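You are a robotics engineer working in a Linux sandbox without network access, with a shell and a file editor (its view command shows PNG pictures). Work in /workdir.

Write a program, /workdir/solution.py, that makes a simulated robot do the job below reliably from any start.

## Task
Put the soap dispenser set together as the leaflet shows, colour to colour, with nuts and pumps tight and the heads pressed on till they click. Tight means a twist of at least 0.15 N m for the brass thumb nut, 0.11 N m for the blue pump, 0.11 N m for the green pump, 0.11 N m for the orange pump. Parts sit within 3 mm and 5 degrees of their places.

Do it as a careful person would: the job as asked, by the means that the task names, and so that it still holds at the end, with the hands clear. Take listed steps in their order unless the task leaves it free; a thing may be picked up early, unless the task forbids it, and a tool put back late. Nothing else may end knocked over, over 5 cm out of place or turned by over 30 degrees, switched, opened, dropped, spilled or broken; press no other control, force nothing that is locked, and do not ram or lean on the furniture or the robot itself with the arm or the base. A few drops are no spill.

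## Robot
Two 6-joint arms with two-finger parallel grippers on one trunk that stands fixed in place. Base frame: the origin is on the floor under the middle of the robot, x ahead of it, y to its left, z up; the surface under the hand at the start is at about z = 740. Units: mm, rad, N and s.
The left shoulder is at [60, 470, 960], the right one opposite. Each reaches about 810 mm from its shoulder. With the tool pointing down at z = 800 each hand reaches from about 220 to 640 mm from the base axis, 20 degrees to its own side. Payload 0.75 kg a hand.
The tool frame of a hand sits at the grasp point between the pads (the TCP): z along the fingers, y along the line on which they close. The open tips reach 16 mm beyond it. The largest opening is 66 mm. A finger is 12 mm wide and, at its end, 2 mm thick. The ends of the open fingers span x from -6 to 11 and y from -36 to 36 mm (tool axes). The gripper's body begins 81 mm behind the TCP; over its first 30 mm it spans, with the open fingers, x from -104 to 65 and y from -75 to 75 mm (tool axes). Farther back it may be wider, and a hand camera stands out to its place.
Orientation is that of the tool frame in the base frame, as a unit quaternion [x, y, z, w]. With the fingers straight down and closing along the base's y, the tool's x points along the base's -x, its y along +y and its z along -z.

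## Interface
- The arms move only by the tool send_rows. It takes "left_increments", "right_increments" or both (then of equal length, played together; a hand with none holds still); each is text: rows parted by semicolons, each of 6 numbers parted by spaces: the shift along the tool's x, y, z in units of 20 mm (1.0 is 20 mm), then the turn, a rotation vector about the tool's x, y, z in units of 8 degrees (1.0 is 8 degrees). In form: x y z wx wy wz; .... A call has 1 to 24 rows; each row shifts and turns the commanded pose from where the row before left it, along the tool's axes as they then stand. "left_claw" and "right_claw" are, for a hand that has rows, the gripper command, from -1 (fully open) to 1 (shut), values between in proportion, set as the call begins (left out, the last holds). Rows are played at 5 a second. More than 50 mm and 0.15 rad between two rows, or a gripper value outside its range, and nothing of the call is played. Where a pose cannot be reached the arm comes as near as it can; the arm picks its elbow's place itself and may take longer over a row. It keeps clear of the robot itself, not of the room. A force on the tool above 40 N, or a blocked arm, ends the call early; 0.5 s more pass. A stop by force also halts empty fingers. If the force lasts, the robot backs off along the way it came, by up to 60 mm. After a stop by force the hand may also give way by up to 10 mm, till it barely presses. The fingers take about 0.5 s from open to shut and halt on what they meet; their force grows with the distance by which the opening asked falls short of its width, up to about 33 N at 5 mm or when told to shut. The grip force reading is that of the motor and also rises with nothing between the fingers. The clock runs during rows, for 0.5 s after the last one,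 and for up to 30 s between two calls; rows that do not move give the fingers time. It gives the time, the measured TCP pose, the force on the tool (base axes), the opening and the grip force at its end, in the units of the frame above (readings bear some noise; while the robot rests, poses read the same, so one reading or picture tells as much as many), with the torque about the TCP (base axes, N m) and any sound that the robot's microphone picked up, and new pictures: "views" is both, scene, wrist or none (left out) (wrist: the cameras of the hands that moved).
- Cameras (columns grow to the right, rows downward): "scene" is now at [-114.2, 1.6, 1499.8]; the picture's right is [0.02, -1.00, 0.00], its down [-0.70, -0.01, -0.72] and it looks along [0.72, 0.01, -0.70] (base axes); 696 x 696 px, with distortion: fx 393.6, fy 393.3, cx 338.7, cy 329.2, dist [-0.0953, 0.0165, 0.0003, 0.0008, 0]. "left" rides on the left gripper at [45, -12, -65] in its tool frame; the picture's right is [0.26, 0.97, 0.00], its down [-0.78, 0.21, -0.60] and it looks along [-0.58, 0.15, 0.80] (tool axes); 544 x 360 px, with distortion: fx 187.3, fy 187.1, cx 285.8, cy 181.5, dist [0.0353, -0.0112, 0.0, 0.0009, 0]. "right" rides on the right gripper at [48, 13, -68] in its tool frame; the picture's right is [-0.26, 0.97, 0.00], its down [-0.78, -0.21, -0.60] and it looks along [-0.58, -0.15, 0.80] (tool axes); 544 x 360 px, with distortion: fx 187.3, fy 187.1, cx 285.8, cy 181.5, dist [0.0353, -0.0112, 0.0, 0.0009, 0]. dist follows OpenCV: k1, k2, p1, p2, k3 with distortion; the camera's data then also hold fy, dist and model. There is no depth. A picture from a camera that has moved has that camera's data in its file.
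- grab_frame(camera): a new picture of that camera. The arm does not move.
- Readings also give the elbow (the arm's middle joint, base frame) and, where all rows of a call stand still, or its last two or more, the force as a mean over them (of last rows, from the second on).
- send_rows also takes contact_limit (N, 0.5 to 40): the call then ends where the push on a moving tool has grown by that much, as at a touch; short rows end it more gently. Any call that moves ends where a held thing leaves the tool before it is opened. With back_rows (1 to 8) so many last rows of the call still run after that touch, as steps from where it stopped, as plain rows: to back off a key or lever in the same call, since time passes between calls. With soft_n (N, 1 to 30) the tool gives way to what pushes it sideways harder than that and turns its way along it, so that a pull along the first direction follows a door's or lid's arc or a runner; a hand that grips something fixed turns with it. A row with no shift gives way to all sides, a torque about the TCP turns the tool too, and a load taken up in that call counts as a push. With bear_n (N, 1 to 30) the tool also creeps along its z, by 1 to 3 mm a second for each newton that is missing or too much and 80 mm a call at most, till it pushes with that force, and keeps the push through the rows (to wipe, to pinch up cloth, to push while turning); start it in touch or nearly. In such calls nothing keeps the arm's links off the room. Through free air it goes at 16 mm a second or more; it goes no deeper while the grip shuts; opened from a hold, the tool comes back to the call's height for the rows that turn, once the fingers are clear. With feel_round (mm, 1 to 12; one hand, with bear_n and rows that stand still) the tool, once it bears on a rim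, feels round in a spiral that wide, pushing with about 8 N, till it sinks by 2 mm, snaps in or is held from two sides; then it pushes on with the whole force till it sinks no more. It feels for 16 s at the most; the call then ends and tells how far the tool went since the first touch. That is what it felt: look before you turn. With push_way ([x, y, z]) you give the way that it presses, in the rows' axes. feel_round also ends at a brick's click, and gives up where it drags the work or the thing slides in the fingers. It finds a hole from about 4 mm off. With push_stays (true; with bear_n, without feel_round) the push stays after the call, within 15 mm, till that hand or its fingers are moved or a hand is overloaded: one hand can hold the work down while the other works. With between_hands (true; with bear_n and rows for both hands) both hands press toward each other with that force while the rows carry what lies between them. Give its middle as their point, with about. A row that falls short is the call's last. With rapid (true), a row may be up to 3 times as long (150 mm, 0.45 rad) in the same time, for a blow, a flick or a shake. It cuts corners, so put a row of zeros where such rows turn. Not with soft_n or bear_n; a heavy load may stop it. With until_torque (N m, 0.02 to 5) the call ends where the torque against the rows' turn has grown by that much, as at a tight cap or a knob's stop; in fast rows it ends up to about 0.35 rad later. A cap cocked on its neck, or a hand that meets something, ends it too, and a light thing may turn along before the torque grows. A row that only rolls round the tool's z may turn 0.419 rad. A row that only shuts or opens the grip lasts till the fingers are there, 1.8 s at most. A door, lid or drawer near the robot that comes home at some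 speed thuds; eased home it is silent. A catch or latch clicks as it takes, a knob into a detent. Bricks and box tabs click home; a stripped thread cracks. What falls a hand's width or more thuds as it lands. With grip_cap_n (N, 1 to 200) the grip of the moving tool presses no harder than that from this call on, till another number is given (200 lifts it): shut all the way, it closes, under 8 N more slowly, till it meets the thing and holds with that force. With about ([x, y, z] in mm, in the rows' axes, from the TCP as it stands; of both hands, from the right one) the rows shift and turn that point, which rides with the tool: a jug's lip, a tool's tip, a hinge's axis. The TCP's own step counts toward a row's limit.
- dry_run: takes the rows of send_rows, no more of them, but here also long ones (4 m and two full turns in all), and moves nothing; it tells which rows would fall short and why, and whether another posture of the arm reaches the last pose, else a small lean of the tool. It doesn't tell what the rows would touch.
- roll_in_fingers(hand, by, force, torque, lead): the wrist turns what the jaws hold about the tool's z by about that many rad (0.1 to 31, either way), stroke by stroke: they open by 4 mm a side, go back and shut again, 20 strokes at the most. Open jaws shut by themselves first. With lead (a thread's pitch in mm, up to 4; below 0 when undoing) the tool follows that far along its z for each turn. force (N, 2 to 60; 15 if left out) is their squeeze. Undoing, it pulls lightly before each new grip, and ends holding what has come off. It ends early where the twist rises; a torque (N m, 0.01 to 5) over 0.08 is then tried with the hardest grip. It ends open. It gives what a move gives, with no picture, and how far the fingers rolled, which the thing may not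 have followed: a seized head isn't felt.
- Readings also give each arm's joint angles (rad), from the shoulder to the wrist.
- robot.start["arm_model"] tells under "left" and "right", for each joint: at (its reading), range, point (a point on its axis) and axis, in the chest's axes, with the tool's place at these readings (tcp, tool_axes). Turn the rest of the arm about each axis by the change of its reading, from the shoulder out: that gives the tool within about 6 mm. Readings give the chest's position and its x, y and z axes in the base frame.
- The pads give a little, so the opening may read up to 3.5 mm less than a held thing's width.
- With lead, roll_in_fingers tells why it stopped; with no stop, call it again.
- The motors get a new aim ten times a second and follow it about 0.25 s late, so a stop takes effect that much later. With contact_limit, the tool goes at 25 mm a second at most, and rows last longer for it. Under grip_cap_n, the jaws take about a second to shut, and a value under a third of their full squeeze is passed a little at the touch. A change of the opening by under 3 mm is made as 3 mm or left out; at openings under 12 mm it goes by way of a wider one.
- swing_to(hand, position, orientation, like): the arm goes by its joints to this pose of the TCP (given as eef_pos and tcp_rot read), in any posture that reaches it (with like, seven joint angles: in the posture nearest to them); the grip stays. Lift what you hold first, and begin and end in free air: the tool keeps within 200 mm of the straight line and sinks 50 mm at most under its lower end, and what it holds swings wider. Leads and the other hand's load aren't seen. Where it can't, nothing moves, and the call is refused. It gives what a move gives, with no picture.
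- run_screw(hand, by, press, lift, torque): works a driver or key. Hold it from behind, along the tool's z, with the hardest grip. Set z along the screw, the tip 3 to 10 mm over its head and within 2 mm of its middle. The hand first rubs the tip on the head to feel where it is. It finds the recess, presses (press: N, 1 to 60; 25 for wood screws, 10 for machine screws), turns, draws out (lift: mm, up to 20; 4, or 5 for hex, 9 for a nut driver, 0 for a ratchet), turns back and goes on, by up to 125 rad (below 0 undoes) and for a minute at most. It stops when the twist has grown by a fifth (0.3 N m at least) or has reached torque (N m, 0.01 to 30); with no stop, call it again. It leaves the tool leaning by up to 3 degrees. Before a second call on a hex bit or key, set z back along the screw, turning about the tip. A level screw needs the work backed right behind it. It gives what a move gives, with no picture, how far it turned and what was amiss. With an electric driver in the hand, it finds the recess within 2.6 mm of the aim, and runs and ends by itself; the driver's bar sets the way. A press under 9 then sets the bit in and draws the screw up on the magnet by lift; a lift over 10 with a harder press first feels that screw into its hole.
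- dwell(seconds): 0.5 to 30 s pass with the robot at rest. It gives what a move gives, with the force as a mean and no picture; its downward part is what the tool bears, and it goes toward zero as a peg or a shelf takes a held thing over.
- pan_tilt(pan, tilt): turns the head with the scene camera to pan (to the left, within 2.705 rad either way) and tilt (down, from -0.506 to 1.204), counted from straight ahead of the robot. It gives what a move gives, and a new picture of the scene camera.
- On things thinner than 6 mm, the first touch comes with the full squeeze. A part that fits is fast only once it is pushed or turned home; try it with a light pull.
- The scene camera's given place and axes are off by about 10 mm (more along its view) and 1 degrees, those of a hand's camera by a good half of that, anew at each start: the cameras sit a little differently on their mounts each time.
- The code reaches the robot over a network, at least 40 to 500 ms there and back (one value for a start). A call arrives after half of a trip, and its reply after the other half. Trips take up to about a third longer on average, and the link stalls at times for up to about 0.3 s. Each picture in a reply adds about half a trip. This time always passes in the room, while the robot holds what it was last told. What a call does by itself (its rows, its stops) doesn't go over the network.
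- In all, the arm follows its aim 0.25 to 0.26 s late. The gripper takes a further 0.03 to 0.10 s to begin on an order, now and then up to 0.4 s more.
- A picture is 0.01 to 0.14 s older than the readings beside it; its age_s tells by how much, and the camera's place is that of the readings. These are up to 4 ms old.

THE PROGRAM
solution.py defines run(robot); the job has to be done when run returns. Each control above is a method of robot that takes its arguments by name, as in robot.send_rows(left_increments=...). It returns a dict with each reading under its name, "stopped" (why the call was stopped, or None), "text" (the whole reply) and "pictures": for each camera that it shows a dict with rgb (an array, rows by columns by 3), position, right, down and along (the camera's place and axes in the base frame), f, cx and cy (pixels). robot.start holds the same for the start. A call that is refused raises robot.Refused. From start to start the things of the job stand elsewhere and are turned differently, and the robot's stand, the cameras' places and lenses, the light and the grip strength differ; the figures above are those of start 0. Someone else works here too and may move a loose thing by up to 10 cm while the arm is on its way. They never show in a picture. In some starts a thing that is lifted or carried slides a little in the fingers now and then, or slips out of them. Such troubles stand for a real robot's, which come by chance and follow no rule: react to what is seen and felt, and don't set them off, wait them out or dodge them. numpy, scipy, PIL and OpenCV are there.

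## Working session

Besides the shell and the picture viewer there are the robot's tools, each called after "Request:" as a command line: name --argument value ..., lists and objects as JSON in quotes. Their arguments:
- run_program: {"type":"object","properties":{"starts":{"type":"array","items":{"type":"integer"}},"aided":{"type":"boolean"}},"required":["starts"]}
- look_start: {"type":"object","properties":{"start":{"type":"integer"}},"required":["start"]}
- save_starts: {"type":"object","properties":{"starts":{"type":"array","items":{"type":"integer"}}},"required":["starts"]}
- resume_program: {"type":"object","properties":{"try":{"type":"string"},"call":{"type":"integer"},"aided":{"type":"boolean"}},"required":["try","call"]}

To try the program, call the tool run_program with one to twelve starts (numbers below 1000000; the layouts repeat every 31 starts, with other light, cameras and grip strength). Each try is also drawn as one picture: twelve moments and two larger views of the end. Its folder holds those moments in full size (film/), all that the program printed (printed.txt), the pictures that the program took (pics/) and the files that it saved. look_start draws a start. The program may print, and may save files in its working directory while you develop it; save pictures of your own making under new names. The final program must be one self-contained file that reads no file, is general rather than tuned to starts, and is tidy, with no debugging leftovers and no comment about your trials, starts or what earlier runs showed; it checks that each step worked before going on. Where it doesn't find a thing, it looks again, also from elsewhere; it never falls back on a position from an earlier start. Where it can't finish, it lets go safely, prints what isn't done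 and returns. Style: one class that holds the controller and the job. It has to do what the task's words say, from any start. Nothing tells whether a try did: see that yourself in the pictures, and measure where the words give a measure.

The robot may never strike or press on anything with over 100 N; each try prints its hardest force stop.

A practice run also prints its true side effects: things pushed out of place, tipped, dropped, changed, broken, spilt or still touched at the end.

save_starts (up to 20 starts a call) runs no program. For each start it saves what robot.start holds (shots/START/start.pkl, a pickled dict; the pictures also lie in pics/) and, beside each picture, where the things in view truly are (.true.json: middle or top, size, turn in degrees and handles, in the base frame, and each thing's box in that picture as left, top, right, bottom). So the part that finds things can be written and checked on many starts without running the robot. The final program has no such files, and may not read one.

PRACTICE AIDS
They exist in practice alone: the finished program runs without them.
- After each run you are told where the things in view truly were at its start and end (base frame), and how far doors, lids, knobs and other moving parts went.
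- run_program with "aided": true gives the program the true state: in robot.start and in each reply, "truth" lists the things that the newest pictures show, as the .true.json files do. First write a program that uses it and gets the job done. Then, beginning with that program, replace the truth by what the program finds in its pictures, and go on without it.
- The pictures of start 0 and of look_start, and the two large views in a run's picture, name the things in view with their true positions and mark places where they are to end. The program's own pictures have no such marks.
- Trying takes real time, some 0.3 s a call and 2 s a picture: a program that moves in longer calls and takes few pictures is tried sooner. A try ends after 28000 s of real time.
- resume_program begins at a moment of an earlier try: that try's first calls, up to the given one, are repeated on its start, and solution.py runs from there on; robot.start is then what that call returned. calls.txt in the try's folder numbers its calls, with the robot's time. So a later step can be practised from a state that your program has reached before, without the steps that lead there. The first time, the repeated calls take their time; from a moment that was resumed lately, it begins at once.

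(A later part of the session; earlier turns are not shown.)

View /workdir/v/m.png

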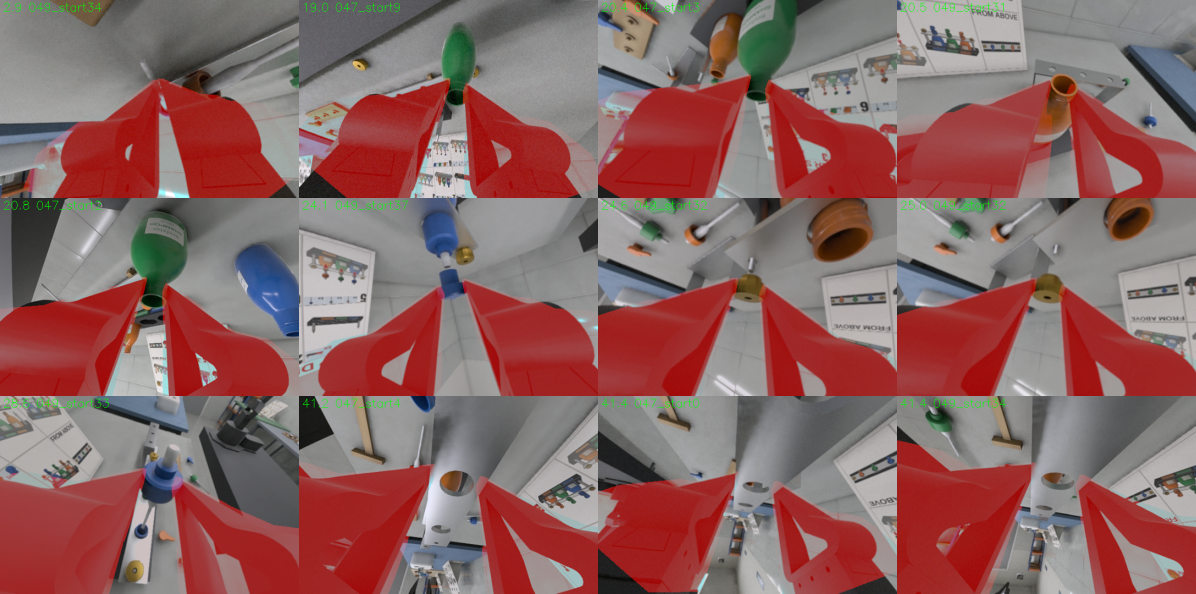

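```bash
cd /workdir && wc -l src/* && cat src/a_geom.py src/b_shapes.py
```

```text
   277 src/a_geom.py
   140 src/b_shapes.py
   293 src/c_vision.py
   138 src/c_wsearch.py
   378 src/d_plan.py
   252 src/e_motion.py
   195 src/f_survey.py
   328 src/g_handling.py
   203 src/h_job.py
     4 src/z_run.py
  2208 total
"""Puts the soap dispenser set together with two arms.

The hands first calibrate their joints and cameras on the stand and survey the
table. Every part is then found again from close by, gripped, measured in the
fingers and fitted, in the leaflet's order: bottles, neck bar, nuts, pumps and
heads. Each step is checked by sight or touch before the next one begins.

Lengths are in mm, angles in rad unless a name says degrees. A pose is a 4 x 4
matrix in the base frame.
"""
from contextlib import suppress
from functools import lru_cache
from types import SimpleNamespace as Record

import cv2
import numpy as np
from scipy.ndimage import map_coordinates
from scipy.spatial import ConvexHull
from scipy.spatial.transform import Rotation

# ---------------------------------------------------------------- geometry

UP = np.array([0.0, 0.0, 1.0])


def rot_x(a):
    c, s = np.cos(a), np.sin(a)
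    return np.array([[1, 0, 0], [0, c, -s], [0, s, c]])


def rot_y(a):
    c, s = np.cos(a), np.sin(a)
    return np.array([[c, 0, s], [0, 1, 0], [-s, 0, c]])


def rot_z(a):
    c, s = np.cos(a), np.sin(a)
    return np.array([[c, -s, 0], [s, c, 0], [0, 0, 1]])


def pose(rotation=None, position=(0, 0, 0)):
    T = np.eye(4)
    if rotation is not None:
        T[:3, :3] = rotation
    T[:3, 3] = position
    return T


def inverse(T):
    return pose(T[:3, :3].T, -T[:3, :3].T @ T[:3, 3])


def apply(T, points):
    return np.asarray(points, float) @ T[:3, :3].T + T[:3, 3]


def shifted(T, by):
    return pose(T[:3, :3], T[:3, 3] + by)


def to_pose(v):
    """The pose of a shift and a rotation vector."""
    return pose(cv2.Rodrigues(np.array(v[3:6], float))[0], v[:3])


def to_vector(T):
    return np.r_[T[:3, 3], Rotation.from_matrix(T[:3, :3]).as_rotvec()]


def nudged(T, v):
    """T shifted and turned about its own origin, both in base axes."""
    return pose(to_pose(v)[:3, :3] @ T[:3, :3], T[:3, 3] + v[:3])


def turned_about(T, point, angle):
    """T turned about the vertical through a point."""
    return pose(rot_z(angle), point - rot_z(angle) @ point) @ T


def between(A, B, share):
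    turn = to_vector(inverse(A) @ B)[3:] * share
    return pose(A[:3, :3] @ to_pose(np.r_[0, 0, 0, turn])[:3, :3],
                A[:3, 3] + share * (B[:3, 3] - A[:3, 3]))


def straight(A, B, step):
    """Poses from A (left out) to B, about a step apart."""
    move = to_vector(inverse(A) @ B)
    count = int(max(np.linalg.norm(move[:3]), 200 * np.linalg.norm(move[3:])) / step) + 1
    return [between(A, B, k / count) for k in range(1, count + 1)]


def unit(v):
    return v / (np.linalg.norm(v, axis=-1, keepdims=True) + 1e-12)


def wrap(angle, period=2 * np.pi):
    return (angle + period / 2) % period - period / 2


def heading(T):
    return np.arctan2(T[1, 0], T[0, 0])


def lean(T):
    """Degrees between a pose's z axis and the vertical."""
    return np.degrees(np.arccos(np.clip(T[2, 2], -1, 1)))


def tool_axes(azimuth, tilt, roll=0.0):
    """A tool that points down, tilted toward an azimuth and rolled about its z."""
    return rot_z(azimuth) @ rot_y(np.pi - tilt) @ rot_z(roll)


# -------------------------------------------------------------- kinematics

HANDS = ("left", "right")
OTHER = {"left": "right", "right": "left"}
MIRROR = {"left": -1.0, "right": 1.0}
SHOULDER = {"left": np.array([60.0, 470, 960]), "right": np.array([60.0, -470, 960])}
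UPPER_ARM = np.array([60.0, 0, 300])
FOREARM, HAND_LENGTH = 300.0, 199.7
JOINT_LOW = np.array([-3.0, -1.7, 0.36, -2.95, -1.75, -2.97])
JOINT_HIGH = np.array([3.0, 1.17, 2.9, 2.95, 2.1, 2.97])


def links(hand, q):
    """Axes of the arm's links, with the elbow's and the wrist's place."""
    s = MIRROR[hand]
    waist = rot_z(s * q[0])
    upper = waist @ rot_y(q[1])
    fore = upper @ rot_y(q[2])
    rolled = fore @ rot_z(s * q[3])
    bent = rolled @ rot_y(q[4])
    elbow = SHOULDER[hand] + upper @ UPPER_ARM
    return (upper, fore, rolled, bent, bent @ rot_z(s * q[5])), elbow, elbow + FOREARM * fore[:, 2]


def forward(hand, q):
    axes, _, wrist = links(hand, q)
    return pose(axes[4], wrist + HAND_LENGTH * axes[4][:, 2])


def joint_lines(hand, q):
    """A point on each joint's axis, and its direction."""
    (upper, fore, rolled, bent, _), elbow, wrist = links(hand, q)
    s = MIRROR[hand]
    return (np.array([SHOULDER[hand], SHOULDER[hand], elbow, wrist, wrist, wrist]),
            np.array([s * UP, upper[:, 1], upper[:, 1], s * fore[:, 2], rolled[:, 1], s * bent[:, 2]]))


def jacobian(hand, q, point):
    places, axes = joint_lines(hand, q)
    return np.vstack([np.cross(axes, point - places).T, axes.T])


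def gravity_torque(hand, q):
    """N m that the arm's own weight puts on each joint."""
    (upper, fore, _, bent, tool), elbow, wrist = links(hand, q)
    places, axes = joint_lines(hand, q)
    torque = np.zeros(6)
    for joints, mass, centre in ((2, 0.79, SHOULDER[hand] + upper @ [21, 0, 206]),
                                 (3, 0.32, elbow + 106 * fore[:, 2]),
                                 (4, 0.41, elbow + 251 * fore[:, 2]),
                                 (5, 0.12, wrist + 47 * bent[:, 2]),
                                 (6, 0.60, wrist + tool @ [-22, 0, 120])):
        arm = centre - places[:joints]
        torque[:joints] += 0.00981 * mass * (axes[:joints, 1] * arm[:, 0] - axes[:joints, 0] * arm[:, 1])
    return torque


def postures(hand, poses):
    """Joint angles for many tool poses, shaped (pose, wrist flip, joint); NaN where out of reach."""
    s, upper = MIRROR[hand], np.linalg.norm(UPPER_ARM)
    R = poses[:, :3, :3]
    wrist = poses[:, :3, 3] - HAND_LENGTH * R[:, :, 2] - SHOULDER[hand]
    azimuth = np.arctan2(wrist[:, 1], wrist[:, 0])
    cosine = ((wrist ** 2).sum(1) - upper ** 2 - FOREARM ** 2) / (2 * upper * FOREARM)
    bend = np.arccos(np.clip(cosine, -1, 1))
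    pitch = (np.arctan2(np.hypot(wrist[:, 0], wrist[:, 1]), wrist[:, 2])
             - np.arctan2(FOREARM * np.sin(bend), upper + FOREARM * np.cos(bend)))
    kink = np.arctan2(UPPER_ARM[0], UPPER_ARM[2])
    ca, sa, cp, sp = np.cos(azimuth), np.sin(azimuth), np.cos(pitch + bend), np.sin(pitch + bend)
    M = np.array([[ca * cp, sa * cp, -sp], [-sa, ca, 0 * sa], [ca * sp, sa * sp, cp]]).transpose(2, 0, 1) @ R
    q = np.stack([np.stack([s * azimuth, pitch - kink, bend + kink,
                            s * np.arctan2(f * M[:, 1, 2], f * M[:, 0, 2]),
                            f * np.arccos(np.clip(M[:, 2, 2], -1, 1)),
                            s * np.arctan2(f * M[:, 2, 1], -f * M[:, 2, 0])], 1) for f in (1, -1)], 1)
    q[((q < JOINT_LOW) | (q > JOINT_HIGH)).any(2)] = np.nan
    return q


def joint_path(hand, poses, q):
    """Joint angles that follow poses from q on without a jump; None where the arm can't."""
    path = []
    for options in postures(hand, np.array(poses)):
        jumps = np.nan_to_num(np.abs(options - q).max(1), nan=9)
        if jumps.min() > 0.6:
            return None
        q = options[jumps.argmin()]
        path.append(q)
    return path


# ------------------------------------------------------------ convex pieces

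def convex(points, colour):
    """A convex piece: corners, face planes, and edges with the faces on either side."""
    points = np.asarray(points, float)
    hull = ConvexHull(points)
    face, k = np.nonzero(hull.neighbors > np.arange(len(hull.neighbors))[:, None])
    near, far = hull.equations[face], hull.equations[hull.neighbors[face, k]]
    sharp = (near[:, :3] * far[:, :3]).sum(1) < 0.99999
    corners = points[hull.vertices]
    centre = (corners.min(0) + corners.max(0)) / 2
    return Record(corners=corners, colour=colour, planes=np.unique(hull.equations.round(5), axis=0),
                  start=points[hull.simplices[face, (k + 1) % 3]][sharp],
                  end=points[hull.simplices[face, (k + 2) % 3]][sharp],
                  near=near[sharp], far=far[sharp], centre=centre, half=corners.max(0) - centre, round=False,
                  radius=np.linalg.norm(corners - centre, axis=1).max())


def box(x, y, z, colour):
    return convex([(a, b, c) for a in x for b in y for c in z], colour)


def ring(rx, ry, z, centre=(0, 0), sides=24):
    a = np.arange(sides) * 2 * np.pi / sides
    return np.c_[centre[0] + rx * np.cos(a), centre[1] + ry * np.sin(a), np.full(sides, float(z))]


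def lathe(profile, colour, centre=(0, 0), sides=24):
    """A piece about the z axis from rows of (z, radius) or (z, x radius, y radius)."""
    grow = 2 / (1 + np.cos(np.pi / sides))
    piece = convex(np.vstack([ring(grow * row[1], grow * row[-1], row[0], centre, sides)
                              for row in profile]), colour)
    piece.round = True
    return piece


def along_edges(start, end, spacing):
    """Points along line segments, with the number of the segment that each lies on."""
    length = np.linalg.norm(end - start, axis=1)
    reach = np.r_[0, np.cumsum(length)]
    at = np.arange(spacing / 2, reach[-1], spacing)
    index = np.searchsorted(reach, at) - 1
    share = (at - reach[index]) / length[index]
    return start[index] + share[:, None] * (end - start)[index], index


def distance_to(piece, points):
    """About how far points lie outside a piece; a round one counts as the cylinder that holds it."""
    off = np.abs(points - piece.centre)
    if piece.round:
        squeeze = piece.half[0] / piece.half[1]
        beyond = np.stack([np.hypot(off[:, 0], off[:, 1] * squeeze) - piece.half[0], off[:, 2] - piece.half[2]])
    else:
        beyond = (off - piece.half).T
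    distance = np.sqrt((np.maximum(beyond, 0) ** 2).sum(0)) + np.minimum(beyond.max(0), 0)
    if not piece.round and np.abs(piece.planes[:, :3]).max(1).min() < 0.999:
        distance = np.maximum(distance, (points @ piece.planes[:, :3].T + piece.planes[:, 3]).max(1))
    return distance


def pierces(piece, eye, points, limit=1.0, margin=0.0):
    """Which rays from the eye to the points meet the piece before that share of their length."""
    rays = points - eye
    hit = np.zeros(len(points), bool)
    near = np.linalg.norm(np.cross(unit(rays), piece.centre - eye), axis=1) < piece.radius + abs(margin)
    if near.any():
        slope = rays[near] @ piece.planes[:, :3].T + 1e-12
        t = (margin - piece.planes[:, :3] @ eye - piece.planes[:, 3]) / slope
        enter, leave = np.where(slope < 0, t, 0).max(1), np.where(slope > 0, t, np.inf).min(1)
        hit[near] = (enter < leave) & (enter < limit)
    return hit


# ------------------------------------------------------ the set and the hand

TABLE = 740.0
COLOURS = ("blue", "green", "orange")
WELLS = {"blue": 85.0, "green": 0.0, "orange": -85.0}
POSTS = (143.0, -143.0)
WELL_FLOOR, POST_TOP, STUD_TOP = 10.0, 107.0, 125.5


def shape(kind, colour, pieces, holes=(), blank=None):
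    corners = np.vstack([piece.corners for piece in pieces])
    coloured = [piece for piece in pieces if piece.colour == colour]
    middle = np.average([piece.centre for piece in coloured], 0, [piece.half.prod() for piece in coloured])
    return Record(kind=kind, colour=colour, pieces=pieces, holes=holes, blank=blank, corners=corners,
                  low=corners.min(0), high=corners.max(0), coloured=coloured, middle=middle)


def bottle_shape(colour):
    return shape("bottle", colour, [
        lathe([(0, 23, 33.7), (5, 23.3, 34.6), (56, 23.3, 34.6), (64, 22.6, 32), (72, 21.2, 28.4)], colour, sides=32),
        lathe([(72, 21.2, 28.4), (79, 19.1, 24.3), (86, 16.4, 19.3)], colour, sides=32),
        lathe([(86, 16.4, 19.3), (96, 11.2, 11.2)], colour, sides=32),
        lathe([(96, 11), (120, 11)], colour)], blank=box((-25, 25), (-22, 22), (12, 52), None))


def pump_shape(colour):
    return shape("pump", colour, [
        lathe([(0, 15), (18, 15)], colour), lathe([(18, 7.5), (26, 7.5)], colour, sides=16),
        lathe([(26, 4), (38, 4)], "white", sides=16), lathe([(-30, 2), (-18.6, 6), (0, 6)], "white", sides=16),
        lathe([(-98, 2), (-30, 2)], "white", sides=12)])


def head_shape(colour):
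    spout = [(x, side * half, z) for x, half in ((8, 7.3), (35.5, 3)) for side in (1, -1) for z in (15, 21.5)]
    return shape("head", colour, [lathe([(13, 13), (21.3, 13), (23, 11.2)], colour),
                                  lathe([(0, 8), (13, 8)], colour, sides=16), convex(spout, colour)])


BOTTLES = {colour: bottle_shape(colour) for colour in COLOURS}
PUMPS = {colour: pump_shape(colour) for colour in COLOURS}
HEADS = {colour: head_shape(colour) for colour in COLOURS}
NUT = shape("nut", "brass", [lathe([(6, 12), (17, 12)], "brass"), lathe([(0, 7.6), (6, 7.6)], "brass", sides=16)],
            [(0, 0, 17, 2.9), (0, 0, 0, 2.9)])
STAND = shape("stand", "dark", [box((-42.5, 42.5), (-160, 160), (0, 30), "dark")]
              + [lathe([(30, 6.5), (POST_TOP, 6.5)], "metal", (0, y), 16) for y in POSTS]
              + [lathe([(POST_TOP, 3), (STUD_TOP, 3)], "metal", (0, y), 12) for y in POSTS])
BAR = shape("bar", "metal", [box((-21, 21), (-158, 158), (0, 6), "metal")],
            [(0, y, 6, 13) for y in WELLS.values()] + [(0, y, 6, 3.5) for y in POSTS])
REST = shape("rest", "wood", [box((-30, 30), (y - 6, y + 6), (0, 16), "wood") for y in (110, -110)]
             + [box((-6, 6), (-104, 104), (0, 4), "wood")])
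PEG_BOARD = shape("peg board", "wood", [box((-30, 30), (-100, 100), (0, 12), "wood")]
                  + [lathe([(12, 7), (24, 3)], None, (0, y), 8) for y in (-65, 0, 65)])
HOLDER = shape("holder", "metal", [box((-20, 20), (-105, 105), (105, 108), "metal"),
                                   box((-40, 40), (-105, 105), (0, 4), "metal")]
               + [box((-20, 20), (y - 2, y + 2), (4, 105), "metal") for y in (103, -103)],
               [(0, y, 108, 7) for y in (-70, 0, 70)])
LEAFLET = shape("leaflet", "white", [convex([(x + dx, y, z) for x, z in ((0, 0), (134, 265)) for dx in (0, 2)
                                             for y in (-210, 210)], "white")])

SHAPES = {"stand": STAND, "neck bar": BAR, "peg board": PEG_BOARD, "pump holder": HOLDER,
          **{f"{colour} bottle": BOTTLES[colour] for colour in COLOURS}, "left nut": NUT, "right nut": NUT,
          **{f"{colour} pump": PUMPS[colour] for colour in COLOURS},
          **{f"{colour} head": HEADS[colour] for colour in COLOURS}}
SEATS = {"neck bar": (0, POST_TOP), "left nut": (POSTS[0], 119.5), "right nut": (POSTS[1], 119.5),
         **{f"{colour} {kind}": (WELLS[colour], z) for colour in COLOURS
            for kind, z in (("bottle", WELL_FLOOR), ("pump", 120.0), ("head", 147.5))}}
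RESTING = {"bar": [pose()],
           "bottle": [pose(), pose(rot_y(np.pi / 2), (0, 0, 23.3))],
           "nut": [pose(), pose(rot_x(np.pi), (0, 0, 17)), pose(rot_y(np.pi / 2), (0, 0, 12))],
           "pump": [pose(rot_y(1.54), (0, 0, 14.8)), pose(rot_y(1.33), (0, 0, 14.6))],
           "head": [pose(), pose(rot_x(np.pi), (0, 0, 23)), pose(rot_y(0.5), (0, 0, 3.9))]
           + [pose(rot_y(0.29) @ rot_x(side * np.pi / 2), (0, 0, 13)) for side in (1, -1)]}

PAD = np.array([3.0, 0.0, 10.0])
OPEN = 66.0
MOUNTS = {"left": to_pose([47.8, -12.2, -67.4, -0.544, -0.419, 1.263]),
          "right": to_pose([47.8, 12.7, -68.7, -0.448, -0.583, 1.760])}


@lru_cache(maxsize=None)
def stand_with(*names):
    """The stand with parts in their seats, as one shape."""
    return shape("stand", "dark", STAND.pieces + [convex(piece.corners + (0, *SEATS[name]), piece.colour)
                                                  for name in names for piece in SHAPES[name].pieces])


def finger_ends(gap):
    """The tapering ends of the fingers, as the hand's camera sees them."""
    corners = [(x, y, z) for z, xs, ys in ((16.85, (-2.2, 7.6), (0.2, 1.45)), (-30, (-17.1, 17.9), (3.8, 20.6)))
               for x in xs for y in ys]
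    return shape("fingers", "dark", [convex([(x, side * (gap / 2 + y), z) for x, y, z in corners], "dark")
                                     for side in (1, -1)])


def finger_roots(gap):
    """The rest of the fingers, up to the rounded knuckles below the camera."""
    profiles = (((-22, -29), (20, -29), (27, -45), (-26, -45)),
                ((-26, -45), (27, -45), (34, -52), (35, -57), (32, -64), (-26, -64)))
    return [convex([(x - back, side * (gap / 2 + y), z) for x, z in profile for y, back in ((4.5, 0), (12, 0), (30, 7))], None)
            for profile in profiles for side in (1, -1)]


def filled(x, y, z, radius):
    """Balls (x, y, z, radius) that fill a box."""
    axes = [np.linspace(low + radius, high - radius, max(2, int(np.ceil((high - low) / (1.4 * radius)))))
            if high - low > 2 * radius else [(low + high) / 2] for low, high in (x, y, z)]
    return [(a, b, c, 1.15 * radius) for a in axes[0] for b in axes[1] for c in axes[2]]


@lru_cache(maxsize=None)
def hand_balls(gap):
    """The gripper as balls in the tool frame."""
    balls = (filled((-38, 32), (-78, 78), (-101, -72), 14.5) + filled((44, 68), (-26, 26), (-94, -68), 12)
             + filled((-118, -40), (-26, 26), (-141, -90), 18) + filled((-42, 42), (-36, 36), (-150, -100), 24)
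             + [(0, 0, -175, 36), (0, 0, -205, 36)])
    finger = filled((-28, 32), (4, 32), (-72, -34), 14)
    for z in (15.2, 12, 8.5, 4.5, 0, -5, -11, -18, -26):
        share = (16.5 - z) / 46.5
        radius = max(1.4, 0.8 + 8.5 * share)
        low, high = -2.4 - 15 * share + radius, 7.8 + 11 * share - radius
        finger += [(x, 3.6 * share + radius, z, radius) for x in np.linspace(low, high, 3)]
    return np.array(balls + [(x, side * (gap / 2 + y), z, r) for side in (1, -1) for x, y, z, r in finger])


def part_balls(model):
    """A part as balls in its own frame."""
    balls = []
    for piece in model.pieces:
        radius = max(piece.half.min(), 3.0)
        apart = max(radius, piece.half.max() / 11)
        spans = [np.linspace(-1, 1, int(np.ceil(2 * (half - radius) / apart)) + 1) * (half - radius)
                 if half > radius + 0.5 else [0.0] for half in piece.half]
        grid = np.array([(x, y, z) for x in spans[0] for y in spans[1] for z in spans[2]])
        if piece.round and len(spans[0]) > 1:
            size = np.abs(grid[:, :2]).max(0)
            grid[:, :2] /= np.maximum(np.linalg.norm(grid[:, :2] / size, axis=1), 1)[:, None]
        balls += [(*(piece.centre + point), radius) for point in grid]
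    return np.array(balls)
```

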